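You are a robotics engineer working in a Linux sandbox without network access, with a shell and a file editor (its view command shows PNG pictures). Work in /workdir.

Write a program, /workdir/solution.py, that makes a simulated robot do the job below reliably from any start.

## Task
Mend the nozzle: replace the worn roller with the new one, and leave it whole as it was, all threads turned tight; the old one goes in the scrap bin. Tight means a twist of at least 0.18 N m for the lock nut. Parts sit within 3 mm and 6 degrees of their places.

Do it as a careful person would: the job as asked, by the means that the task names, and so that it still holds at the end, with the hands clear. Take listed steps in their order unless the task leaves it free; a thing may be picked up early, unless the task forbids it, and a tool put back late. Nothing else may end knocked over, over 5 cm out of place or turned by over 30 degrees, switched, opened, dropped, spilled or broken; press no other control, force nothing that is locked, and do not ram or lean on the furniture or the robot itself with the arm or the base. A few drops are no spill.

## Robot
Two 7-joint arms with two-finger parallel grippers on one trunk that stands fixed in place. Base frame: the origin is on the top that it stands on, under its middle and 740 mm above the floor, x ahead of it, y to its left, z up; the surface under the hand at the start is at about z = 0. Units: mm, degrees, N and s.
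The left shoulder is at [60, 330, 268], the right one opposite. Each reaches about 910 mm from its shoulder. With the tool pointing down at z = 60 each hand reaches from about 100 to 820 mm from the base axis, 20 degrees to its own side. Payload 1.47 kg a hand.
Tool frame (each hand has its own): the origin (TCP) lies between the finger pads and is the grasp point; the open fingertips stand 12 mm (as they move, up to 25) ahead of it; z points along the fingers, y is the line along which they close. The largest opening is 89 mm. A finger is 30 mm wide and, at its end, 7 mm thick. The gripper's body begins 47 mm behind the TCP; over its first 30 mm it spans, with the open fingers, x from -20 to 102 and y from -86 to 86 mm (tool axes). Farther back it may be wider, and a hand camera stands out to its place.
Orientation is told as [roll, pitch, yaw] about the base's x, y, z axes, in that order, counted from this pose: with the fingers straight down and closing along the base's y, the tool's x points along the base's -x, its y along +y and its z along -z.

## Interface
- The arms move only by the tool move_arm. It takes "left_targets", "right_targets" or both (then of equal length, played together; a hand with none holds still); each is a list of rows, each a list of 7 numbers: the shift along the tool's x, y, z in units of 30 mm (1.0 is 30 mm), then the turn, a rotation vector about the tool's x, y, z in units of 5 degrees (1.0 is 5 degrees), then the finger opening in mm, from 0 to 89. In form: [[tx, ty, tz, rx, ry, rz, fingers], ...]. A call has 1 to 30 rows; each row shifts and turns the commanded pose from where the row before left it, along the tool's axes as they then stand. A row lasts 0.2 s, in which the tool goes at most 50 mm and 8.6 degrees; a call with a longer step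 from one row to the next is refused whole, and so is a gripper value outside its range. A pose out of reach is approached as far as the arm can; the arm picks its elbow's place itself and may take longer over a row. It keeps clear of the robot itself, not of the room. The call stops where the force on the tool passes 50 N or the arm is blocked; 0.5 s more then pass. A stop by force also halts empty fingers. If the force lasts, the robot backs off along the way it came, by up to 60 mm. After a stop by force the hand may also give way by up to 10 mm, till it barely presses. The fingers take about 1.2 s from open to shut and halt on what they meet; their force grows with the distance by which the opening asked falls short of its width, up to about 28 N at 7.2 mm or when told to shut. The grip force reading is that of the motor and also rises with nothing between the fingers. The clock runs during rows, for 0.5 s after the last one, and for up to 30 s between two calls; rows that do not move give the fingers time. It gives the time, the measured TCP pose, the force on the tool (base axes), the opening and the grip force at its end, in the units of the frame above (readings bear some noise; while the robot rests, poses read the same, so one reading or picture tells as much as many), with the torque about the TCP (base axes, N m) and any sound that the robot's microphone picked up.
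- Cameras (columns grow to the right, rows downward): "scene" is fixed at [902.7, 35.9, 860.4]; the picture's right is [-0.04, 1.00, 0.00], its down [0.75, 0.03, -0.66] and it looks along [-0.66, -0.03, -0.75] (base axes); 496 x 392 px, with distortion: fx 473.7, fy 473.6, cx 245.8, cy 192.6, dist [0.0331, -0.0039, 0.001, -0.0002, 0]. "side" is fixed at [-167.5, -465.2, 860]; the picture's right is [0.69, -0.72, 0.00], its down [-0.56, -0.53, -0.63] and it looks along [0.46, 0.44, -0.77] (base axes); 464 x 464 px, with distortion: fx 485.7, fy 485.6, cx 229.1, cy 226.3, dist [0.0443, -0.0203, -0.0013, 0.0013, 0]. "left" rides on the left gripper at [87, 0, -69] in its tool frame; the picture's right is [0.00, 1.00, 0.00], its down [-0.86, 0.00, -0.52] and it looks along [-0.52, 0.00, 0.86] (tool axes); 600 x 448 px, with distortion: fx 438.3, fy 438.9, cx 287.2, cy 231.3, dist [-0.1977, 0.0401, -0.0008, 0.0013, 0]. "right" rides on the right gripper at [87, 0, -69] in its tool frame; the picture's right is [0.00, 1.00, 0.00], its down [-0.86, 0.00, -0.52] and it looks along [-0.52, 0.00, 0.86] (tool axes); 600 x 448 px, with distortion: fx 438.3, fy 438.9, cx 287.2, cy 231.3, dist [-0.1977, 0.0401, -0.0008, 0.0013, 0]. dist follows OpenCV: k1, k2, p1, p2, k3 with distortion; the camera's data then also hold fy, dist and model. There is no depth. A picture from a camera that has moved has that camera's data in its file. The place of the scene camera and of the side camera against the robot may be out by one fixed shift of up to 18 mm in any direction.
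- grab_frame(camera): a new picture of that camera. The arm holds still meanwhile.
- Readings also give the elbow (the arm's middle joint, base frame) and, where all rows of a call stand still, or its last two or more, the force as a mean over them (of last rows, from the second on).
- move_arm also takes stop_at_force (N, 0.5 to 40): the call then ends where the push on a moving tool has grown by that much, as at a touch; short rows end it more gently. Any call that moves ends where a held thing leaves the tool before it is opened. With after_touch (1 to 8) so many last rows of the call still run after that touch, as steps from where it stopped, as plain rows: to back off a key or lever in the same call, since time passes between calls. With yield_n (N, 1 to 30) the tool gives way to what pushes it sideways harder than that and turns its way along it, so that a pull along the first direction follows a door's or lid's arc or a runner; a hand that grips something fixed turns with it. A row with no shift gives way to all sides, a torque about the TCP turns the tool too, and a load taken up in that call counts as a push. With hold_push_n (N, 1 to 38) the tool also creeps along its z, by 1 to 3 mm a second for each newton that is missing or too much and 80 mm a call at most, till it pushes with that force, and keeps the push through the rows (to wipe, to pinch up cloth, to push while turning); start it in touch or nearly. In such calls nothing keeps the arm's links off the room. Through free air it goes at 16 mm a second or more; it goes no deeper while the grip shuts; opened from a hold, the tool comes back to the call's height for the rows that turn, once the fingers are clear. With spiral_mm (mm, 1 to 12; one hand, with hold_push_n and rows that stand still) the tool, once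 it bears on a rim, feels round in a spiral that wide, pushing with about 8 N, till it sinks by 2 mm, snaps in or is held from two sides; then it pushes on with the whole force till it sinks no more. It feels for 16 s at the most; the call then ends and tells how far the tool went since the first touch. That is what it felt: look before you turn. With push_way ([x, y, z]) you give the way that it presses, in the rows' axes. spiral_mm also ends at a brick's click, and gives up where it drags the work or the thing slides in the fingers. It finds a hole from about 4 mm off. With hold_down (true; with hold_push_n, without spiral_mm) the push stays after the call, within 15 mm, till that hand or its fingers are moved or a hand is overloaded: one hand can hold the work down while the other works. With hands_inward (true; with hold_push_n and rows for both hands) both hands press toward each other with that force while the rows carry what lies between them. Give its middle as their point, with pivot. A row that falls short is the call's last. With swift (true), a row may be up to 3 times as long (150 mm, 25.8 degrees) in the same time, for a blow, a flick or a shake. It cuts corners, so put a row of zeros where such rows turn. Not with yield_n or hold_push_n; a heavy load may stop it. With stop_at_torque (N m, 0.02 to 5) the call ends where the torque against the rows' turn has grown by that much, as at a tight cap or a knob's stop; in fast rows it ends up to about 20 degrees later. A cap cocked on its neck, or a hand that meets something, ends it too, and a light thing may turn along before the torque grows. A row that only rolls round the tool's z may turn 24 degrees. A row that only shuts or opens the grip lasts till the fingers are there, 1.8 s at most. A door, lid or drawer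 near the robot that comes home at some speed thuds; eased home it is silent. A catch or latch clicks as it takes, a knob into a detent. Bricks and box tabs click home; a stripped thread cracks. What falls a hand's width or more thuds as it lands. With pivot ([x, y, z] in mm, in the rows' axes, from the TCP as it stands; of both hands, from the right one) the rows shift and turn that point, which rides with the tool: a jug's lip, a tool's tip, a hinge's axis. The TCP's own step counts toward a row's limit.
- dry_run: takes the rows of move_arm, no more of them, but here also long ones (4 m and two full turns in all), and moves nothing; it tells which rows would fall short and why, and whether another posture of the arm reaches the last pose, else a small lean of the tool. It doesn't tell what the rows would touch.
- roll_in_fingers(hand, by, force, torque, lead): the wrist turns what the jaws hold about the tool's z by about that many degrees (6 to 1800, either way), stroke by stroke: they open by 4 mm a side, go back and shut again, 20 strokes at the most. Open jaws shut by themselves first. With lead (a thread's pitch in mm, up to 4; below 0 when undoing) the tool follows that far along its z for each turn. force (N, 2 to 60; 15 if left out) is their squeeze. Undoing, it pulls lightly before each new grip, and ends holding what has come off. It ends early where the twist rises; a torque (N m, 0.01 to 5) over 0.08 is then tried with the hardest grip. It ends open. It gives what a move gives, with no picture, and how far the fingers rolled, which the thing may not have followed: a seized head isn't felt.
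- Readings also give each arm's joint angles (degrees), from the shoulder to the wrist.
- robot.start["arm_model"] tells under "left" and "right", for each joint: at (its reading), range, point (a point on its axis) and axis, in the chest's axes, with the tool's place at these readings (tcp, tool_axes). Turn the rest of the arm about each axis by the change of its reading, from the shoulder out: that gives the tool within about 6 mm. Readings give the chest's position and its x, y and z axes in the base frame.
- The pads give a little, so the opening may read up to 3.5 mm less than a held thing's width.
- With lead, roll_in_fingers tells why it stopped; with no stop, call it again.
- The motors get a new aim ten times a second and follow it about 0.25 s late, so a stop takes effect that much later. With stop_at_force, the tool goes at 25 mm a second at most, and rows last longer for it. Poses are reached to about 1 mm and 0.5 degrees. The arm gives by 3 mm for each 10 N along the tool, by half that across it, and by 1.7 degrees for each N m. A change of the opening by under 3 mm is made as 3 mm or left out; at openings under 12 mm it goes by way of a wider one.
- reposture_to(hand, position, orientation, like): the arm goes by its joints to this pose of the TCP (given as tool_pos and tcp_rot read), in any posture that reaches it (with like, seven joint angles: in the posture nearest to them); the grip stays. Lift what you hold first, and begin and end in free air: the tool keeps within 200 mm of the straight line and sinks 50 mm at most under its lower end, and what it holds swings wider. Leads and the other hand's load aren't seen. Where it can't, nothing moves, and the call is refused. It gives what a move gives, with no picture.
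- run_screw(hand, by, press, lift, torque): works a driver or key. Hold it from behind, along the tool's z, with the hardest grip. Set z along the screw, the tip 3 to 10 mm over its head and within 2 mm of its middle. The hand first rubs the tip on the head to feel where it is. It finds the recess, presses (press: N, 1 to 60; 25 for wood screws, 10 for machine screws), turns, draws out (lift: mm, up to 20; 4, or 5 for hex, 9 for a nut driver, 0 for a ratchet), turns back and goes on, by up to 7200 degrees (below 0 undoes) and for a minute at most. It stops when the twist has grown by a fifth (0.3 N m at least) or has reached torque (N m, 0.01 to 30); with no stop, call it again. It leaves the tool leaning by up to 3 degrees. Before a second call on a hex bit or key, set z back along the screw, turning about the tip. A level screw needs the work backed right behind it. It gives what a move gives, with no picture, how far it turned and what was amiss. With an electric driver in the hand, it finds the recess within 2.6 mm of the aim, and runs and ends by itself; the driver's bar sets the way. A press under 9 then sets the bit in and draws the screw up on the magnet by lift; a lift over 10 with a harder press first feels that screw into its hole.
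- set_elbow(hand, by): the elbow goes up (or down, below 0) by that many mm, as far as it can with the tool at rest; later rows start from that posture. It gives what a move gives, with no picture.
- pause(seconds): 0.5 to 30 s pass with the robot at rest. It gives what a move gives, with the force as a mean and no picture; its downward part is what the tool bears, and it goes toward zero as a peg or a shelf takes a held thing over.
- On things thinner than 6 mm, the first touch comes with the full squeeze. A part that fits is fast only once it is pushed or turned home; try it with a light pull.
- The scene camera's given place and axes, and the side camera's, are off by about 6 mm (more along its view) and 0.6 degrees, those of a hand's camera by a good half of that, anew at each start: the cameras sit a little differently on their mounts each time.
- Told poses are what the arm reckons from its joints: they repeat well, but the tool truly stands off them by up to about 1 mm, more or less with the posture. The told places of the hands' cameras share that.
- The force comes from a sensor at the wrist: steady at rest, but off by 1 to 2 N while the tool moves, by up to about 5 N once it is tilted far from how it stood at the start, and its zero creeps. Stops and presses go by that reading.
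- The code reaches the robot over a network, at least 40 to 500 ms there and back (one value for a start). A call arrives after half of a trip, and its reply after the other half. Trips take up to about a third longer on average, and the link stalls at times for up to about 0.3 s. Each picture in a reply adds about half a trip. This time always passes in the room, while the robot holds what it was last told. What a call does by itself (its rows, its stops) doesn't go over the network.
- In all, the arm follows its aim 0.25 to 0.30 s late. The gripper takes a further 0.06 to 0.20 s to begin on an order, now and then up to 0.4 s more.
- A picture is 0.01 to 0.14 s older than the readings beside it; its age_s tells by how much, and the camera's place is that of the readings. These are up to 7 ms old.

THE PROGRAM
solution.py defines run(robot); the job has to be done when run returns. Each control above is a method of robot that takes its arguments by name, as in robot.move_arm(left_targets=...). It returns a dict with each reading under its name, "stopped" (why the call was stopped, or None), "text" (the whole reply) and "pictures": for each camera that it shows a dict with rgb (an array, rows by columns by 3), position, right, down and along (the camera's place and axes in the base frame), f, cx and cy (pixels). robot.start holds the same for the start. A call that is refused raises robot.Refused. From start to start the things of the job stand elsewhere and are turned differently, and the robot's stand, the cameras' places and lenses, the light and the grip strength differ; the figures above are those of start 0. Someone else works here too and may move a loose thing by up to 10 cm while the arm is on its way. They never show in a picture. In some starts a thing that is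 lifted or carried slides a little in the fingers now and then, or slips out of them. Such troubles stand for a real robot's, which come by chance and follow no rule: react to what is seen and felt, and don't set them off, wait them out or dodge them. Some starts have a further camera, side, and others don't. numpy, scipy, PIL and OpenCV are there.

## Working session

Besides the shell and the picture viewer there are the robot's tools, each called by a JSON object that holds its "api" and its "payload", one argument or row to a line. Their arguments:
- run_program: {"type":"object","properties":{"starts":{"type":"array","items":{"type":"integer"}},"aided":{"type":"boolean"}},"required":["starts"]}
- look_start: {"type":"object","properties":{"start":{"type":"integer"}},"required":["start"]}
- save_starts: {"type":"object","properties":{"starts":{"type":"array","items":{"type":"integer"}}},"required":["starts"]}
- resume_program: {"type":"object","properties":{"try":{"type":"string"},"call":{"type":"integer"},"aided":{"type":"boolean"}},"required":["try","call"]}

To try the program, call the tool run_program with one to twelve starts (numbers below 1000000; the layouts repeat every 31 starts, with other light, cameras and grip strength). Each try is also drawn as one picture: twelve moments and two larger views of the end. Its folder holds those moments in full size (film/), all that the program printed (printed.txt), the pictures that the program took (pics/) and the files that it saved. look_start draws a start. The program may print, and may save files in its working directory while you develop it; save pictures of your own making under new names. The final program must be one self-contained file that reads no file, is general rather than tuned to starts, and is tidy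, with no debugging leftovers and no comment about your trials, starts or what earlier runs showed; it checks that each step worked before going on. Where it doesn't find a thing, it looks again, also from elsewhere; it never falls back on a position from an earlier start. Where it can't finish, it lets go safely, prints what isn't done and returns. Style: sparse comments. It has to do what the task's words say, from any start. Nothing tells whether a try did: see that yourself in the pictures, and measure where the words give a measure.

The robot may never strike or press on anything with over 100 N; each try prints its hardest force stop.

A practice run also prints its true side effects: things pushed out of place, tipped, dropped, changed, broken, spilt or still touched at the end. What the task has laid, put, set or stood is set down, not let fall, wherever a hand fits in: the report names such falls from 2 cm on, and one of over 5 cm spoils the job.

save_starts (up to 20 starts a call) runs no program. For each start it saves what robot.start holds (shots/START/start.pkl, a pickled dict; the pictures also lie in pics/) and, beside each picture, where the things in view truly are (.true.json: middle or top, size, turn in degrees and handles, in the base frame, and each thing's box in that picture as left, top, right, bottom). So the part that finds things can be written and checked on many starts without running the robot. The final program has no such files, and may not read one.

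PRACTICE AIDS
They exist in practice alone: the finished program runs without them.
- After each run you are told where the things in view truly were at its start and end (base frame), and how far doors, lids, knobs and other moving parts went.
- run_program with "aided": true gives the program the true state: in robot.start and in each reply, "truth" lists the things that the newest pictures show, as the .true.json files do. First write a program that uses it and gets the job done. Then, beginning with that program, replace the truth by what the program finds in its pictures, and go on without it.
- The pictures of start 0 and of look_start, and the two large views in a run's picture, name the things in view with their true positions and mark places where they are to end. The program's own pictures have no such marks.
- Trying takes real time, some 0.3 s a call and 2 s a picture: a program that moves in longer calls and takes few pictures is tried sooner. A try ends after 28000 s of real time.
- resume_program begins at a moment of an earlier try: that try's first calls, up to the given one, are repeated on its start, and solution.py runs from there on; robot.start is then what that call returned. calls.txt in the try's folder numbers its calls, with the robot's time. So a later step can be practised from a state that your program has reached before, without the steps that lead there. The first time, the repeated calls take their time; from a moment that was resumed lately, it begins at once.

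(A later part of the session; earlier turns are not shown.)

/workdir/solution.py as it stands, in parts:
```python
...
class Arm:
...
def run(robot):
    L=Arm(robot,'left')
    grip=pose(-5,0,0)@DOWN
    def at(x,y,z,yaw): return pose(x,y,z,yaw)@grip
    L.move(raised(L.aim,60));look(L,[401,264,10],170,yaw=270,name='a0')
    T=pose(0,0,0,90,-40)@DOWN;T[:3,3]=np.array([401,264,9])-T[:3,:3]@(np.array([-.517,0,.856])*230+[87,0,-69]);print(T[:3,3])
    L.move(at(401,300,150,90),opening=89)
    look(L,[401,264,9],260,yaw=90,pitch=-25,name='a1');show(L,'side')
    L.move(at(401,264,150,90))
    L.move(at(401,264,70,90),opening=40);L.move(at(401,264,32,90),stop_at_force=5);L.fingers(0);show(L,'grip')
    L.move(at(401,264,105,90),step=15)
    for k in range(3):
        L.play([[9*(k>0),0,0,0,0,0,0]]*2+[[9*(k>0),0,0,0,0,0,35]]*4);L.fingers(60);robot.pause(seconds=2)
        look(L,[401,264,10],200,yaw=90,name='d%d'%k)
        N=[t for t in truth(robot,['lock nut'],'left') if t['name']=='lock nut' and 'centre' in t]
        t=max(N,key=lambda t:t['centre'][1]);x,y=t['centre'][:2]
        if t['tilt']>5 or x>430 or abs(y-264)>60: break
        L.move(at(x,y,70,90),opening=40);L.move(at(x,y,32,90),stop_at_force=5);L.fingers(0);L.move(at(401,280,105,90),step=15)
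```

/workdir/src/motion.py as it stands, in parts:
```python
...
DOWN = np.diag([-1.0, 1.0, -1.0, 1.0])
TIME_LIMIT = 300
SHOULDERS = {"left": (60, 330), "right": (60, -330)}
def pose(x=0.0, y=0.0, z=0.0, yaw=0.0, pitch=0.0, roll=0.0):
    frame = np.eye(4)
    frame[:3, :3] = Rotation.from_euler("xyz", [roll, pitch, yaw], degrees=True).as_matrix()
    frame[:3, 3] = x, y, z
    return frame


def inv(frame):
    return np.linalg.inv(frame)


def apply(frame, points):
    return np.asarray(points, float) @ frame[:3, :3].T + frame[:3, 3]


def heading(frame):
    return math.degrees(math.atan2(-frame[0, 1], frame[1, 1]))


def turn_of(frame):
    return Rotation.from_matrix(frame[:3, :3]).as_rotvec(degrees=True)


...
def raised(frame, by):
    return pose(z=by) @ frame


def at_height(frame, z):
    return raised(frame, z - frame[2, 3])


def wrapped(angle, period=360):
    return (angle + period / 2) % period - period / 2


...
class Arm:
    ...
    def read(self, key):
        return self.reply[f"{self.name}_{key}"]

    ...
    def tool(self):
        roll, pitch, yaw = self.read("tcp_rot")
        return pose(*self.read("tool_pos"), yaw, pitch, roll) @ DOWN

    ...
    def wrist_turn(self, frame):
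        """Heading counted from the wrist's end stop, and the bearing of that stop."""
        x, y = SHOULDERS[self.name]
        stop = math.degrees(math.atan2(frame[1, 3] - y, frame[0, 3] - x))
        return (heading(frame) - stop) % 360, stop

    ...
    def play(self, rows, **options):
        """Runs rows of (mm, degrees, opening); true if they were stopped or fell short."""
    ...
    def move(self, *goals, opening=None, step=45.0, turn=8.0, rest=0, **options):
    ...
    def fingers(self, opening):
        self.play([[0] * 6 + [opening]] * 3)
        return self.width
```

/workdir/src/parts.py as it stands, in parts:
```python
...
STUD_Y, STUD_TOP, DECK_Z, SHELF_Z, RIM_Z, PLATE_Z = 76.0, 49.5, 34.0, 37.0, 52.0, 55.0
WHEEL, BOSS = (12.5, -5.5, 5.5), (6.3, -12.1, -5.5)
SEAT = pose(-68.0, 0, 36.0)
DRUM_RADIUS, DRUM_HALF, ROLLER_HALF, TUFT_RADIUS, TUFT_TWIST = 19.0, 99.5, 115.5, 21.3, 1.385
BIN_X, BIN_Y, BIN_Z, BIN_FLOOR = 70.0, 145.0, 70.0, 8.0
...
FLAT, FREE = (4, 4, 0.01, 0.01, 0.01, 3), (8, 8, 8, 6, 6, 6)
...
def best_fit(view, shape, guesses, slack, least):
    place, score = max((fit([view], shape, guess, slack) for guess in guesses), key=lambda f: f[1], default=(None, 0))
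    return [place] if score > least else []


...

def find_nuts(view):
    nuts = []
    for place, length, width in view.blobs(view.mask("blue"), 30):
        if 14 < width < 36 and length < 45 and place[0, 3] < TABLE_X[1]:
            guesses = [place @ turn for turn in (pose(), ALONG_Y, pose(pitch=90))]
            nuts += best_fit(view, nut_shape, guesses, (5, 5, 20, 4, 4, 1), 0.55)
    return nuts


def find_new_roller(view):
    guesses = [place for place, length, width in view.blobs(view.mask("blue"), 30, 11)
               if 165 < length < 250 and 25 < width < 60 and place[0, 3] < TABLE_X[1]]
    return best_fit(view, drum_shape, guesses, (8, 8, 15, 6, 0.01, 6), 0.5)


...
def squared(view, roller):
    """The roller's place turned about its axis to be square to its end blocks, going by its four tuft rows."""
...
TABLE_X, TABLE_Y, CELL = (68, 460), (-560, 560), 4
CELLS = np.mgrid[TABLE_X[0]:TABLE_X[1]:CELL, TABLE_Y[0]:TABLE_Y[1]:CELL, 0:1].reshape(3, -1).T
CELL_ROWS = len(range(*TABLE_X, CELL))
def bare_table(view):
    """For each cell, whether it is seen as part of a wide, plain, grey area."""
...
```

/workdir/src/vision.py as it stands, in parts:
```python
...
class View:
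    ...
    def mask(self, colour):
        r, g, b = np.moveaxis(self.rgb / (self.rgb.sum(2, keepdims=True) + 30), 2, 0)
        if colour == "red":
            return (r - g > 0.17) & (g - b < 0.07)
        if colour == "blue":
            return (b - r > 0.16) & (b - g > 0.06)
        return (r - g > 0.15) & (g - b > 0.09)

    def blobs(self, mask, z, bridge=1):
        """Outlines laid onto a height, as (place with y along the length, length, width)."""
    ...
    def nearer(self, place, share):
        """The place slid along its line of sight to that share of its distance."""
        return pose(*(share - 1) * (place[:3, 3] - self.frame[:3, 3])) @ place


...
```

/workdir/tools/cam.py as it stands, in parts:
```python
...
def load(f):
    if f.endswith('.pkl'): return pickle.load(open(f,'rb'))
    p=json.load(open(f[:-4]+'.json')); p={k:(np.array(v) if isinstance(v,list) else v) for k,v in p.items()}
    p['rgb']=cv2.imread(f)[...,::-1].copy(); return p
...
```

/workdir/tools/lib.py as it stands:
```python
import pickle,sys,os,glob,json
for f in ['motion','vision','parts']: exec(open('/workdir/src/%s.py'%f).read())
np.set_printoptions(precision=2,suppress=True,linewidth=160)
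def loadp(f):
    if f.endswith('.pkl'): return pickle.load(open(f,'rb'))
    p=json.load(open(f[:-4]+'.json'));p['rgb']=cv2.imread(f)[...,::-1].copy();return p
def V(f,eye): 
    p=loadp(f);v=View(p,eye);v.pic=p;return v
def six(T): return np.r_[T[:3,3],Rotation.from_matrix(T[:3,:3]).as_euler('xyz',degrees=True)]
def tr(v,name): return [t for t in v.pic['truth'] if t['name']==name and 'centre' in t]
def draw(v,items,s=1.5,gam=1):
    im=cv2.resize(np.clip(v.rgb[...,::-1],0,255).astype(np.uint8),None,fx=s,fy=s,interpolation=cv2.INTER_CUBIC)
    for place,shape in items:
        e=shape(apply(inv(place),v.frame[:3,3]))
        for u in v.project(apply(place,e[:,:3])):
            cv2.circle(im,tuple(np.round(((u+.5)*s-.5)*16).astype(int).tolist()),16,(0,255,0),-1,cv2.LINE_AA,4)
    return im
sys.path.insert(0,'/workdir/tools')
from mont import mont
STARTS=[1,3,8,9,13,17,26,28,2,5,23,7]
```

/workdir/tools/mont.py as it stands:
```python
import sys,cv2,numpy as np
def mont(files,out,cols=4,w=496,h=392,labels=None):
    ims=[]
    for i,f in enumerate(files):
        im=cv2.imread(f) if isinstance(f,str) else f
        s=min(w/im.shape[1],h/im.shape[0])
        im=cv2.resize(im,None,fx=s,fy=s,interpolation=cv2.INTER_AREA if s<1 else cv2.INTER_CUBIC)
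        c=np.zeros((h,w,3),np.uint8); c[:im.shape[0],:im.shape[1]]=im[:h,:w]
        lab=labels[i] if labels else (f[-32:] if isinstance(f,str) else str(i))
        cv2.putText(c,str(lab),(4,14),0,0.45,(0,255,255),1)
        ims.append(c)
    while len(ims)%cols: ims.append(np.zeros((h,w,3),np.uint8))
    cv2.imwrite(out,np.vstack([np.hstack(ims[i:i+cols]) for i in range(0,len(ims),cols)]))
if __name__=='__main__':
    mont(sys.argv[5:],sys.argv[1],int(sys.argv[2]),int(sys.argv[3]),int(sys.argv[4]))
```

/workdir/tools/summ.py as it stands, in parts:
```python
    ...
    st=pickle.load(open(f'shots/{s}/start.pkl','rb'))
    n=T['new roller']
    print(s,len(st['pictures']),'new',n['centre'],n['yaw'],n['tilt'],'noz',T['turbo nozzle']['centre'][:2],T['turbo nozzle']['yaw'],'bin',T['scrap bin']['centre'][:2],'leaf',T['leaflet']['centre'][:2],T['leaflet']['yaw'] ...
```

View /workdir/view/a.png

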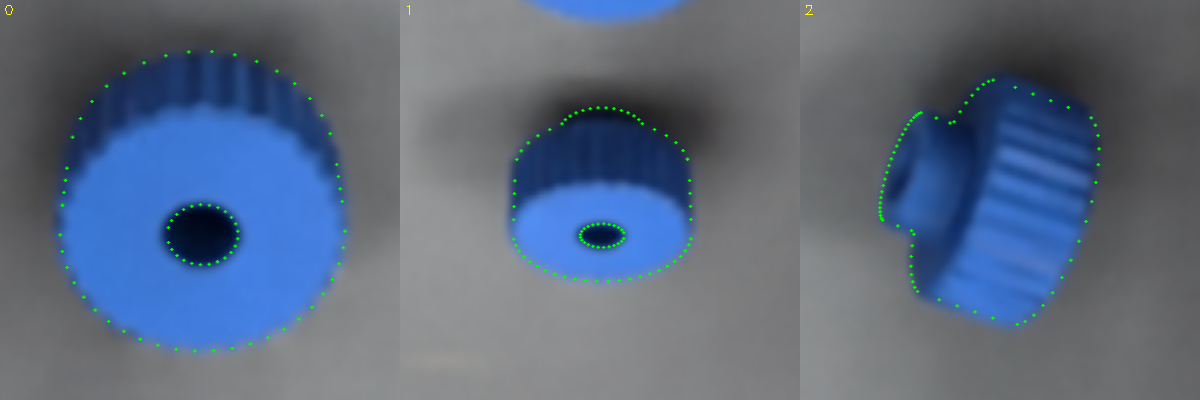

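```bash
cd /workdir; python3 - <<'E'
s=open('src/parts.py').read()
s=s.replace("(6.3, -12.1, -5.5)","(6.1, -12.1, -5.5)\nNUT_STANDS, NUT_SEATED, NUT_LOOSE = 12.1, 49.1, 55.0")
old=s[s.index('def find_nuts('):s.index('def find_new_roller(')]
s=s.replace(old,'''def find_nuts(view):
    turns = [pose(), pose(pitch=180)] + [pose(yaw=yaw, pitch=90) for yaw in range(0, 360, 45)]
    nuts = []
    for place, length, width in view.blobs(view.mask("blue"), 30):
        if 14 < width < 36 and length < 45 and place[0, 3] < TABLE_X[1]:
            nuts += (best_fit(view, nut_shape, [place], (5, 5, 20, 2, 2, 1), 0.9)
                     or best_fit(view, nut_shape, [place @ turn for turn in turns], (12, 12, 12, 12, 12, 12), 0.6))
    return nuts


''')
open('src/parts.py','w').write(s)
E
cat > src/hand.py <<'E'


# ---------------------------------------------------------------- the hands

CLEAR_Z, HOVER, REACH = 125.0, 70.0, 660.0
CAMERA = pose(*CAMERA_IN_TOOL, pitch=-CAMERA_LEAN)


class Setback(Exception):
    """A try at a step went wrong; the step can be taken up again."""


def apart(one, other):
    return math.hypot(*(one[:2, 3] - other[:2, 3]))


def lean(frame):
    return math.degrees(math.acos(np.clip(frame[2, 2], -1, 1)))


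def outlook(target, distance, yaw, pitch):
    """The tool pose from which the hand's camera has the target in the middle."""
    frame = pose(yaw=yaw, pitch=pitch) @ DOWN
    return pose(*(target[:3, 3] - (frame @ CAMERA @ pose(z=distance))[:3, 3])) @ frame


def outline(opening):
    """Points on the outside of the gripper, in the tool frame."""
    half = opening / 2
    finger = [(x, half + y, 25) for x in (-15.5, 0, 15.5) for y in (0, 7)]
    finger += [(x, half + y, z) for x in (-7, 7) for y, z in ((14.6, 17), (22, -5), (34, -20))]
    body = [(x, y, -47) for x in (-20, 20, 60, 102) for y in (0, 25)] + [(0, half + 42, -47), (115, 25, -80)]
    body += [(x, y, z) for x, y in ((-50, 0), (0, 55), (60, 30)) for z in (-130, -200)]
    points = np.array(finger + body, float)
    return np.vstack([points, points * [1, -1, 1]])


class Hand(Arm):
    def __init__(self, robot, name):
        super().__init__(robot, name)
        self.eye = Eye()
        self.load, self.grip, self.bite = None, None, 0.0

    def snap(self):
        return View(self.robot.grab_frame(camera=self.name)["pictures"][self.name], self.eye)

    def stretch(self, frame):
        return apart(frame, pose(*SHOULDERS[self.name]))

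    def strain(self, frame):
        """Zero for a pose that the arm takes easily; grows beyond its reach or its wrist's range."""
        return (max(abs(self.wrist_turn(frame)[0] - 180) - 155, 0) + max(self.stretch(frame) - REACH, 0)
                + max(150 - self.stretch(frame), 0) / 5)

    def go(self, *goals, **options):
        if self.move(*goals, **options):
            raise Setback(f"the {self.name} hand was held up ({self.reply['stopped'] or 'out of reach'})")

    def travel(self, goal, over=CLEAR_Z, **options):
        """Up, across and down."""
        if self.aim[2, 3] < over - 3:
            self.go(at_height(self.aim, over), step=options.get("step", 45.0))
        self.go(*[at_height(goal, over)] * bool(goal[2, 3] < over - 3), goal, **options)

    def stand_by(self):
        x, y = SHOULDERS[self.name]
        rest = pose(x + 240, 1.5 * y, 350, 180) @ DOWN
        if np.linalg.norm(rest[:3, 3] - self.aim[:3, 3]) > 20:
            self.travel(rest, over=200, opening=89)

    def close_on(self, name, least, most):
        self.bite = self.fingers(0)
        if not least < self.bite < most:
            raise Setback(f"the fingers missed the {name}")

    @property
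    def holds(self):
        return self.opening == 0 and self.width > max(self.bite - 8, 4)

    @property
    def held(self):
        """Where the load is."""
        return self.tool @ inv(self.grip)

    def bear(self, goal, **options):
        """Moves the load to the goal; true if it touched something."""
        stopped = self.move(goal @ self.grip, **options)
        if not self.holds:
            raise Setback(f"the {self.load.name} slipped out of the fingers")
        return stopped

    def carry(self, goal, over):
        """Takes the load across at a height, to above the goal."""
        here = self.aim @ inv(self.grip)
        if here[2, 3] < over - 3 and self.bear(at_height(here, over), step=5, stop_at_force=10):
            raise Setback(f"the {self.load.name} is caught")
        if self.bear(at_height(goal, over), step=30, turn=7):
            raise Setback(f"the {self.load.name} was held up on its way")

    def lower(self, goal, force=3.0):
        """Lowers the load till it touches; gives its height above the goal."""
        gap = self.held[2, 3] - goal[2, 3]
        self.bear(raised(goal, -5), step=max(2.0, (gap + 6) / 30), stop_at_force=force)
        return self.held[2, 3] - goal[2, 3]

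    def release(self):
        if self.load:
            self.load.place, self.load = self.held, None
        self.fingers(min(self.width + 7, 89))
        self.go(self.aim @ pose(z=-35), step=12)
E
cat > src/job.py <<'E'


# ---------------------------------------------------------------- the job

NUT_GRIP = pose(-5, 0, 20) @ DOWN
STROKE_Z, TIGHT, TIGHT_ENOUGH = 73.5, 0.26, 0.21
OVERVIEWS = (("right", -330), ("left", 330), ("left", 0))

# Boxes are (x from, x to, y from, y to, top).
NOZZLE_BOXES = [(-128, 40, -137, 137, 20), (-107, -103, -124, 124, 52), (-33, -29, -124, 124, 52),
                (-107, -29, -124, -100, 52), (-107, -29, 100, 124, 52), (-29, 22, -112, 112, 37),
                (-22, 22, -128, -108, 50), (-22, 22, 108, 128, 50), (19, 85, -18, 18, 53), (118, 400, -900, 900, 265)]
ROBOT_BOXES = [(-60, 62, -50, 50, 900), (0, 122, 268, 392, 300), (0, 122, -392, -268, 300)]


class Part:
    def __init__(self, name, find, shape, boxes, widths=None, stands=0.0, room=None, distance=280):
        self.name, self.find, self.shape, self.boxes = name, find, shape, boxes
        self.widths, self.stands, self.room, self.distance = widths, stands, room, distance
        self.place = self.spot = self.twin = None


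def covers(frame, box, points):
    """How far each point is outside the box; below zero within it."""
    x, y, z = apply(inv(frame), points).T
    return np.max([box[0] - x, x - box[1], box[2] - y, y - box[3], z - box[4]], axis=0)


def crossing(views, places):
    """The point nearest to the lines of sight to the places."""
    rays = [place[:3, 3] - view.frame[:3, 3] for view, place in zip(views, places)]
    across = [1.0001 * np.eye(3) - np.outer(ray, ray) / (ray @ ray) for ray in rays]
    return np.linalg.solve(sum(across), sum(a @ place[:3, 3] for a, place in zip(across, places)))


def roller_grip(offset, tilt=0.0, flip=0, height=15.0):
    """The camera looks along the roller from the end that the grip is offset toward."""
    return pose(pitch=tilt) @ pose(yaw=flip) @ pose(0, -offset, height, 90) @ DOWN


class Job:
    def __init__(self, robot):
        self.hands = {name: Hand(robot, name) for name in SHOULDERS}
        self.nozzle, self.bare = None, np.zeros(len(CELLS), bool)
        roller_box = [(-21, 21, -ROLLER_HALF, ROLLER_HALF, 21)]
        self.plate = Part("sole plate", find_plate, plate_shape,
                          [(-111, -25, -124, 124, PLATE_Z), (-25, 19, -108, 108, SHELF_Z), (-7, 7, -19, 19, 54)],
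                          (11, 17), -DECK_Z, (-117, 25, -132, 132))
        self.nuts = [Part("lock nut", find_nuts, nut_shape, [(-13, 13, -13, 13, 13)],
                          (22, 28), NUT_STANDS, (-44, 44, -36, 36)) for _ in range(2)]
        self.nuts[0].twin, self.nuts[1].twin = self.nuts[::-1]
        self.new = Part("new roller", find_new_roller, drum_shape, roller_box, (33, 45), 20.0, (-50, 50, -128, 128))
        self.worn = Part("worn roller", find_worn_roller, None, roller_box, (28, 45), 20.0, (-50, 50, -128, 128))
        self.bin = Part("scrap bin", find_bin, bin_shape, [(-BIN_X, BIN_X, -BIN_Y, BIN_Y, BIN_Z)], distance=400)
        self.parts = [self.plate, *self.nuts, self.new, self.worn, self.bin]

    # ---- room to move

    def hand_for(self, *places):
        return self.use(min(self.hands.values(), key=lambda hand: max(map(hand.stretch, places))))

    def use(self, hand):
        for other in self.hands.values():
            if other is not hand:
                other.stand_by()
        return hand

    def obstacles(self, but=None):
        boxes = [(np.eye(4), box) for box in ROBOT_BOXES] + [(self.nozzle, box) for box in NOZZLE_BOXES]
        return boxes + [(part.place, box) for part in self.parts
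                        if part is not but and part.place is not None for box in part.boxes]

    def cost(self, hand, frame, opening, but=None, margin=8.0):
        """Zero for a tool pose within reach and with a margin to everything around."""
        points = apply(frame, outline(opening))
        gap = min(covers(where, box, points).min() for where, box in self.obstacles(but))
        return max(margin - gap, 0) + hand.strain(frame)

    def choose_spot(self, part, near):
        """Reserves the bare patch of table nearest to a place for the part."""
        taken = self.obstacles(part) + [(other.spot, (*other.room, 99)) for other in self.parts
                                        if other is not part and other.spot is not None]
        bare = self.bare & np.all([covers(where, box, CELLS) > 0 for where, box in taken], axis=0)
        x0, x1, y0, y1 = part.room
        spots = []
        for yaw, size in ((0, (x1 - x0, y1 - y0)), (90, (y1 - y0, x1 - x0))):
            kernel = np.ones(np.round(np.array(size) / CELL).astype(int), np.uint8)
            cells = CELLS[cv2.erode(bare.reshape(CELL_ROWS, -1).astype(np.uint8), kernel, borderValue=0).ravel() > 0]
            if len(cells):
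                way = np.linalg.norm(cells[:, :2] - near[:2, 3], axis=1)
                spots.append((way.min() + yaw, pose(*cells[way.argmin()], yaw) @ pose(-(x0 + x1) / 2, 0, part.stands)))
        if not spots:
            raise Setback(f"there is no room to put the {part.name} down")
        part.spot = min(spots, key=lambda spot: spot[0])[1]

    # ---- looking

    def overview(self):
        for name, y in OVERVIEWS:
            hand = self.use(self.hands[name])
            hand.travel(pose(365, y, 398, 180, 9) @ DOWN, over=398, opening=89)
            yield hand.snap()

    def outlooks(self, hand, part):
        """Poses that show the part's place from up to four sides."""
        middle = part.place @ pose(*np.reshape(part.boxes[0][:4], (2, 2)).mean(1), part.boxes[0][4] / 2)
        frames = [outlook(middle, part.distance, yaw, 8) for yaw in range(0, 360, 15)]
        frames.sort(key=lambda frame: 20 * self.cost(hand, frame, 89, margin=25)
                    + abs(hand.wrist_turn(frame)[0] - hand.wrist_turn(hand.aim)[0]))
        chosen = []
        for frame in frames:
            if all(abs(wrapped(heading(frame) - heading(other))) > 70 for other in chosen):
                chosen.append(frame)
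        return [frame for frame in chosen if self.cost(hand, frame, 89, margin=10) == 0] or chosen[:2]

    def sight(self, part, view):
        """Takes the part's place from the view, if it shows there."""
        found = [place for place in part.find(view)
                 if part.twin is None or part.twin.place is None or apart(place, part.twin.place) > 15]
        if found:
            part.place = found[0] if part.place is None else min(found, key=lambda place: apart(place, part.place))
        return bool(found)

    def locate(self, part):
        """Measures the part from two sides; where it isn't any more, searches the whole table first."""
        for _ in range(2):
            if part.place is not None and self.measure(part):
                return part.place
            any(self.sight(part, view) for view in self.overview())
        raise Setback(f"the {part.name} is not to be seen")

    def measure(self, part):
        hand = self.hand_for(part.place)
        views, places = [], []
        for frame in self.outlooks(hand, part):
            hand.travel(frame, opening=89)
            view = hand.snap()
            if self.sight(part, view):
                views, places = views[-1:] + [view], places[-1:] + [part.place]
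            if len(views) == 2:
                guesses = [pose(*(crossing(views, places) - place[:3, 3])) @ place for place in places]
                place, score = max((fit(views, part.shape, guess, FREE) for guess in guesses), key=lambda f: f[1])
                log("loc", part.name, place, score, view)  #D
                if score > 0.55:
                    part.place, part.view = place, view
                    return True
        return False

    def measure_shell(self, hand):
        for yaw in (180, 150, 210):
            hand.travel(outlook(self.nozzle @ pose(-60, 0, RIM_Z), 270, yaw, 25), opening=89)
            place, score = fit([hand.snap()], shell_shape, self.nozzle, FLAT)
            log("shell", place, score)  #D
            if score > 0.7:
                self.nozzle = place
                return
        raise Setback("the open nozzle is not to be seen")

    def survey(self):
        views = list(self.overview())
        for view in views:
            self.bare |= bare_table(view)
            for part in (self.plate, self.bin, self.new):
                self.sight(part, view)
        if self.plate.place is None:
            raise Setback("the nozzle is not to be seen")
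        self.nozzle = pose(*self.plate.place[:2, 3], 0, heading(self.plate.place))
        for hand in self.hands.values():
            self.calibrate(self.use(hand))
        self.plate.place, self.worn.place = self.nozzle, self.nozzle @ SEAT
        self.choose_spot(self.plate, self.nozzle @ SEAT)
        for nut, side in zip(self.nuts, (-1, 1)):
            nut.place = self.nozzle @ pose(0, side * STUD_Y, NUT_SEATED)
            self.choose_spot(nut, nut.place)
        log("spots", *[p.spot[:2, 3] for p in self.parts[:3]], heading(self.plate.spot))  #D
        return True

    def calibrate(self, hand):
        """Finds how the camera sits on the hand, from the sole plate seen all round."""
        middle = self.nozzle @ pose(-37, 0, 200)
        stop = hand.wrist_turn(middle)[1]
        frames = [pose(*middle[:3, 3], stop + turn) for turn in (90, 180, 270)]
        frames += [pose(*apply(self.nozzle, (-25, y, 140)), stop + 270 - abs(wrapped(stop, 180)) / 2) for y in (-60, 60)]
        views = []
        for frame in frames:
            hand.travel(frame @ DOWN, opening=89)
            views.append(hand.snap())
        place, score = fit(views, plate_shape, self.nozzle, (10, 10, 0.01, 0.01, 0.01, 2), (16, 10, 6, 3, 2), True)
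        log("cal", hand.name, place, score, hand.eye.mount)  #D
        if score < 0.7:
            hand.eye.mount = np.eye(4)
            raise Setback("the sole plate can't be measured")
        self.nozzle = place

    # ---- handling

    def best_grip(self, hand, part, grips, opening):
        """Of (grip, penalty) pairs, the grip that leaves the hand most room."""
        return min(grips, key=lambda g: self.cost(hand, part.place @ g[0], opening, part) + g[1])[0]

    def approach(self, hand, part, grip, opening):
        """Hovers over the grip and makes sure that the part is still there."""
        hand.travel(part.place @ grip @ pose(z=-HOVER), opening=opening)
        if part.shape:
            view = hand.snap()
            place, score = fit([view], part.shape, part.place, (3, 3, 3, 0.5, 0.5, 1))
            log("hover", part.name, place[:3, 3] - part.place[:3, 3], score)  #D
            if score < 0.45 or apart(place, part.place) > 6:
                raise Setback(f"the {part.name} has moved")
            camera = view.frame[2, 3]
            part.place = view.nearer(place, (camera - part.place[2, 3]) / (camera - place[2, 3]))

    def pick(self, hand, part, grip, opening, short=3.0):
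        self.approach(hand, part, grip, opening)
        goal = part.place @ grip
        hand.move(goal, step=3, stop_at_force=4)
        log("pick", part.name, hand, goal[2, 3])  #D
        if hand.tool[2, 3] > goal[2, 3] + short:
            raise Setback(f"the fingers can't get at the {part.name}")
        self.take(hand, part)

    def take(self, hand, part):
        hand.close_on(part.name, *part.widths)
        hand.load, hand.grip = part, inv(part.place) @ hand.tool

    def check_grip(self, hand, shape, slack):
        """Looks whether the load has slid in the fingers, and allows for it."""
        view = hand.snap()
        expected = view.tool @ inv(hand.grip)
        place, score = fit([view], shape, expected, slack, (30, 16, 8, 4, 2))
        slid = inv(expected) @ place
        log("held", hand.load.name, slid, score)  #D
        if score > 0.4 and (np.linalg.norm(slid[:3, 3]) > 2.5 or np.linalg.norm(turn_of(slid)) > 1.5):
            hand.grip = inv(place) @ view.tool
        return view, score > 0.4

    def park(self, hand):
        """Sets the load down on its spot."""
        part = hand.load
        for _ in range(3):
            if part.spot is None:
                self.choose_spot(part, hand.held)
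            step = 360 if part is self.plate else 15 if part in self.nuts else 180
            goal = min((part.spot @ pose(yaw=yaw) for yaw in range(0, 360, step)),
                       key=lambda goal: self.cost(hand, goal @ hand.grip, hand.bite + 7, part)
                       + abs(hand.wrist_turn(goal @ hand.grip)[0] - hand.wrist_turn(hand.aim)[0]) / 90)
            hand.carry(goal, part.stands + 76)
            gap = hand.lower(goal)
            log("park", part.name, gap, hand)  #D
            if gap < 9:
                return hand.release()
            self.bare &= covers(part.spot, (*part.room, 99), CELLS) > 0
            part.spot = None
        raise Setback(f"the {part.name} can't be put down")

    def recover(self):
        """Leaves both hands empty and above the work."""
        for hand in self.hands.values():
            try:
                if hand.load and hand.holds:
                    self.park(hand)
            except Setback:
                pass
            if hand.load and hand.holds:
                hand.move(at_height(hand.aim, 28), step=4, stop_at_force=4)
            if hand.load:
                hand.load.place, hand.load = at_height(hand.held, min(hand.held[2, 3], hand.load.stands + 20)), None
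            if hand.opening == 0:
                hand.fingers(min(hand.width + 7, 89))
            if hand.aim[2, 3] < CLEAR_Z:
                hand.move(at_height(hand.aim, CLEAR_Z), step=5, stop_at_force=15)

    # ---- the nuts

    def stud(self, side, at=None):
        frame = self.nozzle @ pose(0, side * STUD_Y)
        return frame if at is None else pose(*at[:2, 3], 0, heading(frame))

    def on_stud(self, nut, side):
        return apart(nut.place, self.stud(side)) < 5 and lean(nut.place) < 15 and nut.place[2, 3] < NUT_LOOSE + 3

    def retake(self, hand, stud, yaw):
        """Opens, swings back above the plate's step and takes the nut afresh."""
        grip = stud @ pose(z=STROKE_Z, yaw=yaw) @ pose(-5) @ DOWN
        back = (hand.wrist_turn(hand.aim)[0] - hand.wrist_turn(grip)[0]) / 8
        rows = [[0] * 6, [0] * 6, [0, 0, hand.aim[2, 3] - STROKE_Z - 11, 0, 0, 0], [0] * 6]
        rows += [[0, 0, 0, 0, 0, back]] * 8 * (abs(back) > 1)
        if hand.play([row + [31] for row in rows], pivot=[-5, 0, 0]):
            raise Setback("the hand was held up over the lock nut")
        hand.go(grip, step=6)
        hand.close_on("lock nut", 22, 28)

    def turn(self, hand, angle, rows, sink=0.0, rest=0, **options):
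        return hand.play([[0, 0, sink / rows, 0, 0, angle / rows, 0]] * rows + [[0] * 7] * rest,
                         pivot=[-5, 0, 0], **options)

    def reach_nut(self, hand, nut, side, yaw):
        nut.place = at_height(self.stud(side, nut.place), nut.place[2, 3])
        self.approach(hand, nut, pose(yaw=yaw) @ NUT_GRIP, 33)
        stud = self.stud(side, nut.place)
        hand.move(stud @ pose(z=STROKE_Z + 1, yaw=yaw) @ pose(-5) @ DOWN, step=3, stop_at_force=4)
        if hand.tool[2, 3] > STROKE_Z + 4:
            raise Setback("the fingers can't get at the lock nut")
        hand.close_on(nut.name, *nut.widths)
        return stud

    def unscrew(self, hand, nut, side):
        stud = self.reach_nut(hand, nut, side, 90)
        strokes = round(2 * (NUT_LOOSE - nut.place[2, 3]))
        for stroke in range(26):
            if self.turn(hand, -180, 8, -0.5):
                raise Setback("the hand was held up while undoing the lock nut")
            if stroke >= strokes:
                nut.place = at_height(stud, NUT_LOOSE + 0.5)
                grip = inv(nut.place) @ hand.tool
                free = not hand.move(raised(hand.aim, 5), step=0.7, stop_at_force=3)
                log("pull", stroke, hand)  #D
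                if free:
                    hand.load, hand.grip = nut, grip
                    return
            self.retake(hand, stud, 90)
        raise Setback("the lock nut won't come off")

    def pick_nut(self, hand, nut):
        nut.place = pose(*nut.place[:3, 3])
        grips = [(pose(yaw=yaw) @ NUT_GRIP, abs(wrapped(yaw - 270)) / 90) for yaw in range(0, 360, 15)]
        self.pick(hand, nut, self.best_grip(hand, nut, grips, 36), 36)
        spin = pose(yaw=-heading(hand.grip))
        hand.grip = spin @ hand.grip

    def take_off_nut(self, nut, side):
        place = self.locate(nut)
        if place[2, 3] < 17:
            return True
        hand = self.hand_for(place, nut.spot)
        if self.on_stud(nut, side):
            self.unscrew(hand, nut, side)
        else:
            self.pick_nut(hand, nut)
        self.park(hand)

    def set_on_stud(self, hand, nut, side):
        self.pick_nut(hand, nut)
        goal = self.stud(side) @ pose(z=NUT_LOOSE, yaw=270)
        hand.carry(goal, NUT_STANDS + 76)
        view, seen = self.check_grip(hand, nut_shape, (4, 0.3, 3, 0.3, 5, 0.01))
        stud, score = fit([view], stud_shape, self.stud(side), FLAT)
        log("stud", stud[:2, 3] - self.stud(side)[:2, 3], score)  #D
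        if not seen or score < 0.4 or lean(hand.grip @ DOWN) > 6:
            raise Setback("the lock nut doesn't sit right in the fingers")
        goal = self.stud(side, stud) @ pose(z=NUT_LOOSE, yaw=270)
        gap = hand.lower(goal)
        log("set", gap, hand)  #D
        if gap > 3:
            hand.play([[0] * 7] * 10, hold_push_n=6, spiral_mm=4)
            log("spiral", hand.held[2, 3] - goal[2, 3], hand)  #D
        if hand.held[2, 3] > goal[2, 3] + 3:
            raise Setback("the lock nut doesn't find its stud")
        nut.place, hand.load = goal, None
        hand.fingers(31)
        hand.go(raised(hand.aim, 25), step=12)

    def twist(self, hand):
        lever = (hand.tool[:3, 3] - apply(hand.tool, (-5, 0, 0))) / 1000
        return hand.read("torque")[2] + np.cross(lever, hand.force)[2]

    def tighten(self, hand, nut, side):
        """Runs the nut down, then turns it on in small steps; gives the twist that it took."""
        stud = self.reach_nut(hand, nut, side, 270)
        for stroke in range(22):
            if self.turn(hand, 180, 8, 1.0 if stroke < 3 else 0.5, stop_at_torque=0.1):
                self.retake(hand, stud, 270)
                idle, twists = self.twist(hand), []
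                while len(twists) < 24 and max(twists, default=0) < TIGHT:
                    self.turn(hand, 5, 2, rest=2)
                    twists.append(self.twist(hand) - idle)
                log("twists", stroke, idle, np.array(twists) * 100)  #D
                if max(twists) > TIGHT_ENOUGH:
                    hand.release()
                    return max(twists)
            self.retake(hand, stud, 270)
        raise Setback("the lock nut doesn't turn tight")

    def put_on_nut(self, nut, side):
        place = self.locate(nut)
        hand = self.hand_for(place, self.stud(side))
        if not self.on_stud(nut, side):
            self.set_on_stud(hand, nut, side)
        self.tighten(hand, nut, side)
        return self.locate(nut)[2, 3] < NUT_SEATED + 1.5

    # ---- the sole plate

    def pick_plate(self, hand, goal):
        grips = [pose(0, 0, 64.5, yaw) @ DOWN for yaw in (90, 270)]
        grips = [(grip, hand.strain(goal @ grip) + abs(hand.wrist_turn(goal @ grip)[0] - 180) / 90) for grip in grips]
        self.pick(hand, self.plate, self.best_grip(hand, self.plate, grips, 18), 18)

    def take_off_plate(self):
        place = self.locate(self.plate)
        if place[2, 3] < 5 - DECK_Z and lean(place) < 5:
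            return True
        hand = self.hand_for(place, self.plate.spot)
        self.pick_plate(hand, self.plate.spot)
        self.park(hand)

    def put_on_plate(self):
        place = self.locate(self.plate)
        if apart(place, self.nozzle) < 3 and abs(place[2, 3]) < 1.5 and lean(place) < 1.2:
            self.nozzle = pose(*place[:2, 3], 0, heading(place))
            return True
        hand = self.hand_for(place, self.nozzle)
        if apart(place, self.nozzle) < 100:
            self.pick_plate(hand, self.plate.spot)
            return self.park(hand)
        self.measure_shell(hand)
        self.pick_plate(hand, self.nozzle)
        hand.carry(self.nozzle, 42)
        if not self.check_grip(hand, held_plate_shape, (0.5, 6, 5, 4, 0.5, 0.5))[1]:
            raise Setback("the sole plate doesn't sit right in the fingers")
        gap = hand.lower(self.nozzle, 4)
        log("plate", gap, hand)  #D
        if gap > 3:
            hand.play([[0] * 7] * 10, hold_push_n=7, spiral_mm=4)
            log("spiral", hand.held[2, 3], hand)  #D
        if hand.held[2, 3] > 3:
            raise Setback("the sole plate doesn't find its studs")
        hand.release()

    # ---- the rollers

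    def scrap_worn_roller(self):
        scrap, worn = self.locate(self.bin), self.worn
        hand = self.hand_for(worn.place, scrap)
        self.measure_shell(hand)
        worn.place = self.nozzle @ SEAT
        grips = [(roller_grip(0, 0, flip, 17), 0) for flip in (0, 180)]
        grips = [(grip, hand.strain(scrap @ grip) + abs(hand.wrist_turn(scrap @ grip)[0] - 180) / 90) for grip, _ in grips]
        self.pick(hand, worn, self.best_grip(hand, worn, grips, 39), 39, short=17)
        log("worn", hand)  #D
        goal = at_height(scrap, BIN_FLOOR + 20)
        hand.carry(goal, 105)
        hand.snap()  #D
        gap = hand.lower(goal)
        log("bin", gap, hand)  #D
        if gap > 12:
            raise Setback("the worn roller doesn't go into the bin")
        hand.release()
        return True

    def put_in_new_roller(self):
        new, seat = self.new, self.nozzle @ SEAT
        place = self.locate(new)
        if np.linalg.norm(place[:3, 3] - seat[:3, 3]) < 3.5 and abs(place[:3, 1] @ seat[:3, 1]) > math.cos(0.03):
            return True
        square = squared(new.view, place)
        roll = turn_of(inv(place) @ square)[1]
        log("roll", roll)  #D
        hand = self.hand_for(place, seat)
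        if abs(roll) < 4 and apart(place, seat) > 60:
            self.measure_shell(hand)
        tilt = roll if abs(roll) < 4 else np.clip(roll / 2, -15, 15)
        grips = [(roller_grip(offset, tilt, flip, 15 + abs(tilt) / 8), abs(offset - 30) / 20)
                 for offset in range(-75, 76, 15) for flip in (0, 180)]
        grip = self.best_grip(hand, new, grips, 52)
        self.pick(hand, new, grip, 52, short=6)
        hand.grip = pose(pitch=-roll) @ hand.grip
        if hand.grip[0, 1] < 0:
            hand.grip = pose(yaw=180) @ hand.grip
        log("grip", hand.grip)  #D
        if abs(roll) < 4 and hand.grip[1, 3] < -10:
            self.insert(hand)
        else:
            self.park(hand)

    def insert(self, hand):
        """Sets one end block into its slot, holds it against the end wall and lays the other in."""
        seat = min((self.nozzle @ SEAT @ pose(yaw=yaw) for yaw in (0, 180)),
                   key=lambda seat: abs(hand.wrist_turn(seat @ hand.grip)[0] - 180))

        def slanted(push, depth, tilt):
            corner = pose(0, ROLLER_HALF + push, RIM_Z - SEAT[2, 3], roll=-tilt)
            return seat @ corner @ pose(0, -ROLLER_HALF, 15 - depth)

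        hand.carry(slanted(-3.5, 0, 5), 100)
        if not self.check_grip(hand, drum_shape, (0.5, 6, 4, 4, 0.01, 0.5))[1]:
            raise Setback("the new roller doesn't sit right in the fingers")
        gap = hand.lower(raised(slanted(-3.5, 8, 5), 5), 5)
        log("low end", gap + 5, hand)  #D
        if gap > -2:
            raise Setback("the new roller doesn't find its slot")
        hand.bear(slanted(-3.5, 8, 5), rest=2)
        idle = hand.force
        for push in np.arange(1.0, 15, 1.5):
            hand.bear(slanted(push, 8, 5), step=1.5, rest=2)
            if (idle - hand.force) @ seat[:3, 1] > 6:
                break
        log("pushed", push, hand)  #D
        hand.bear(slanted(push, 8, 0), turn=1, step=3, stop_at_force=8, rest=2)
        log("level", hand)  #D
        hand.bear(slanted(push - 1, 13.5, 0), step=3, stop_at_force=12, rest=2)
        log("down", hand)  #D
        hand.release()

    # ---- the whole

    def steps(self):
        nuts = list(zip(self.nuts, (-1, 1), ("right", "left")))
        return [("looking the nozzle over", self.survey, ()),
                *[(f"taking off the {name} lock nut", self.take_off_nut, (nut, side)) for nut, side, name in nuts],
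                ("taking off the sole plate", self.take_off_plate, ()),
                ("scrapping the worn roller", self.scrap_worn_roller, ()),
                ("putting in the new roller", self.put_in_new_roller, ()),
                ("putting back the sole plate", self.put_on_plate, ()),
                *[(f"tightening the {name} lock nut", self.put_on_nut, (nut, side)) for nut, side, name in nuts]]

    def achieve(self, step, arguments):
        """A step acts on what it sees, and is repeated till it reports its goal as reached."""
        for _ in range(TRIES):
            try:
                if step(*arguments):
                    return True
            except Setback as setback:
                print(f"Setback: {setback}.")
                self.recover()
        return False

    def withdraw(self):
        for hand in self.hands.values():
            hand.deadline = math.inf
        self.recover()
        for hand in self.hands.values():
            try:
                hand.stand_by()
            except Setback as setback:
                print(f"Setback: {setback}.")


def run(robot):
    job = Job(robot)
    steps = job.steps()
    try:
        while steps and job.achieve(*steps[0][1:]):
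            log("==", steps[0][0], max(h.reply["t"] for h in job.hands.values()))  #D
            steps.pop(0)
    except (OutOfTime, robot.Refused) as error:
        print(f"Stopped: {error}")
    job.withdraw()
    print("Not done: " + ", ".join(step[0] for step in steps) + "." if steps else "The nozzle is mended.")
E
sed -i 's/^TIME_LIMIT = 300/TIME_LIMIT, TRIES = 1500, 7/' src/motion.py
cat > tools/log.py <<'E'


def log(*items):
    out = []
    j = lambda v, n=1: " ".join("%g" % round(float(x), n) for x in np.ravel(v))
    for item in items:
        if isinstance(item, Hand):
            out.append(f"[{item.name[0]} t{item.reply['t']:.0f} p {j(item.read('tool_pos'))} F {j(item.force, 0)} T {j(item.read('torque'), 2)} w{item.width}{' STOP' if item.reply['stopped'] else ''}]")
        elif isinstance(item, View):
            continue
        elif isinstance(item, np.ndarray) and item.shape == (4, 4):
            out.append(f"<{j(item[:3, 3])} / {j(Rotation.from_matrix(item[:3, :3]).as_euler('xyz', degrees=True))}>")
        elif isinstance(item, np.ndarray):
            out.append(f"({j(item)})")
        elif isinstance(item, (float, np.floating)):
            out.append("%g" % round(item, 2))
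        else:
            out.append(str(item))
    with open("log.txt", "a") as f:
        f.write(" ".join(out) + "\n")


import builtins, warnings
warnings.simplefilter("ignore")
def print(*a):
    log("!!", *a)
    builtins.print(*a)
E
cat > tools/build.sh <<'E'
#!/bin/bash
# build.sh dev [extra files] | final
cd /workdir
if [ "$1" = final ]; then cat src/{motion,vision,parts,hand,job}.py | grep -v '#D$' > solution.py
else shift; cat src/{motion,vision,parts,hand,job}.py tools/log.py "$@" > solution.py; fi
python3 -m py_compile solution.py && wc -l solution.py
E
chmod +x tools/build.sh; sed -i "s/\['motion','vision','parts'\]/['motion','vision','parts','hand','job']/" tools/lib.py; tools/build.sh dev; python3 -m pyflakes solution.py 2>&1 | head
```

```text
1167 solution.py
python3.13: No module named pyflakes
```

```bash
cd /workdir; python3 - <<'E'
def sub(f,a,b):
    s=open(f).read();assert s.count(a)==1,(a,s.count(a));open(f,'w').write(s.replace(a,b))
sub('src/job.py','if hand.grip[0, 1] < 0:','if hand.grip[1, 0] > 0:')
sub('src/job.py','stop + 270 - abs(wrapped(stop, 180)) / 2)','stop + 270)')
sub('src/job.py','''        worn.place = self.nozzle @ SEAT
''','''        worn.place = self.nozzle @ SEAT
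        scrap = pose(*scrap[:3, 3], wrapped(heading(scrap), 180))
''')
sub('src/hand.py','''        gap = self.held[2, 3] - goal[2, 3]
''','''        gap = self.held[2, 3] - goal[2, 3]
        self.bear(raised(goal, gap), step=10, turn=3)
''')
sub('src/hand.py','min(self.width + 7, 89)','min(self.width + 6, 89)')
E
cat > tools/sub.py <<'E'
def sub(f,a,b):
    f='/workdir/src/'+f+'.py';s=open(f).read();assert s.count(a)==1,(a,s.count(a));open(f,'w').write(s.replace(a,b))
def block(f,start,end,new):
    f='/workdir/src/'+f+'.py';s=open(f).read();assert s.count(start)==1,(start,s.count(start));i=s.index(start);j=s.index(end,i+1) if end else len(s);open(f,'w').write(s[:i]+new+s[j:])
E
tools/build.sh dev
```

```text
1169 solution.py
```

{"api": "run_program", "payload": {
  "starts": [0,1]
}}

```text
start 0: the program ran to its end; ended at 1298 s after 681 calls; force stops 0; side effects: none; picture: runs/021_start0/film.png
truly, at the start (base frame, mm): new roller middle [277.0, -348.0, 23.0], turned 124.0 degrees; sole plate middle [306.0, 20.0, 45.0], turned -90.0 degrees; lock nut middle [352.0, 96.0, 46.0], turned -90.0 degrees; lock nut middle [352.0, -56.0, 46.0], turned -90.0 degrees; worn roller middle [284.0, 20.0, 36.0], turned -90.0 degrees; scrap bin top [265.0, 345.0, 8.0], turned -90.0 degrees; turbo nozzle middle [339.0, 20.0, 31.0], turned -90.0 degrees; scrap bin middle [265.0, 345.0, 35.0], turned -90.0 degrees; leaflet middle [581.0, 81.0, 133.0], turned -100.0 degrees
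truly, at the end (base frame, mm): new roller middle [284.0, 20.0, 36.0], turned -90.0 degrees; sole plate middle [305.0, 21.0, 45.0], turned -91.0 degrees; lock nut middle [352.0, 96.0, 46.0], turned -95.0 degrees; lock nut middle [351.0, -56.0, 46.0], turned -128.0 degrees; worn roller middle [265.0, 344.0, 28.0], turned -90.0 degrees; scrap bin top [265.0, 345.0, 8.0], turned -90.0 degrees; scrap bin middle [265.0, 345.0, 35.0], turned -90.0 degrees
Setback: there is no room to put the sole plate down.
Setback: there is no room to put the sole plate down.
Setback: there is no room to put the sole plate down.
Setback: there is no room to put the sole plate down.
Setback: there is no room to put the sole plate down.
Setback: there is no room to put the sole plate down.
The nozzle is mended.

start 1: the program ran to its end; ended at 614 s after 305 calls; force stops 0; side effects: none; picture: runs/021_start1/film.png
truly, at the start (base frame, mm): new roller middle [264.0, -239.0, 23.0], turned 167.0 degrees; sole plate middle [306.0, 20.0, 45.0], turned -90.0 degrees; lock nut middle [352.0, 96.0, 46.0], turned -90.0 degrees; lock nut middle [352.0, -56.0, 46.0], turned -90.0 degrees; worn roller middle [284.0, 20.0, 36.0], turned -90.0 degrees; scrap bin top [265.0, 345.0, 8.0], turned -90.0 degrees; leaflet middle [594.0, -78.0, 133.0], turned -78.0 degrees; turbo nozzle middle [339.0, 20.0, 31.0], turned -90.0 degrees; scrap bin middle [265.0, 345.0, 35.0], turned -90.0 degrees
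truly, at the end (base frame, mm): new roller middle [283.0, 21.0, 36.0], turned -90.0 degrees; sole plate middle [320.0, -323.0, 11.0], turned -90.0 degrees; lock nut middle [392.0, 211.0, 9.0], turned -43.0 degrees; lock nut middle [351.0, -164.0, 9.0], turned -104.0 degrees; worn roller middle [266.0, 345.0, 28.0], turned -90.0 degrees; scrap bin top [265.0, 345.0, 8.0], turned -90.0 degrees; leaflet middle [594.0, -78.0, 133.0], turned -78.0 degrees; turbo nozzle middle [338.0, 21.0, 31.0], turned -90.0 degrees
Setback: the sole plate was held up on its way.
Setback: the left hand was held up (out of reach).
Setback: the left hand was held up (out of reach).
Setback: the left hand was held up (out of reach).
Setback: the left hand was held up (out of reach).
Setback: the left hand was held up (out of reach).
Setback: the left hand was held up (out of reach).
Not done: putting back the sole plate, tightening the right lock nut, tightening the left lock nut.
```

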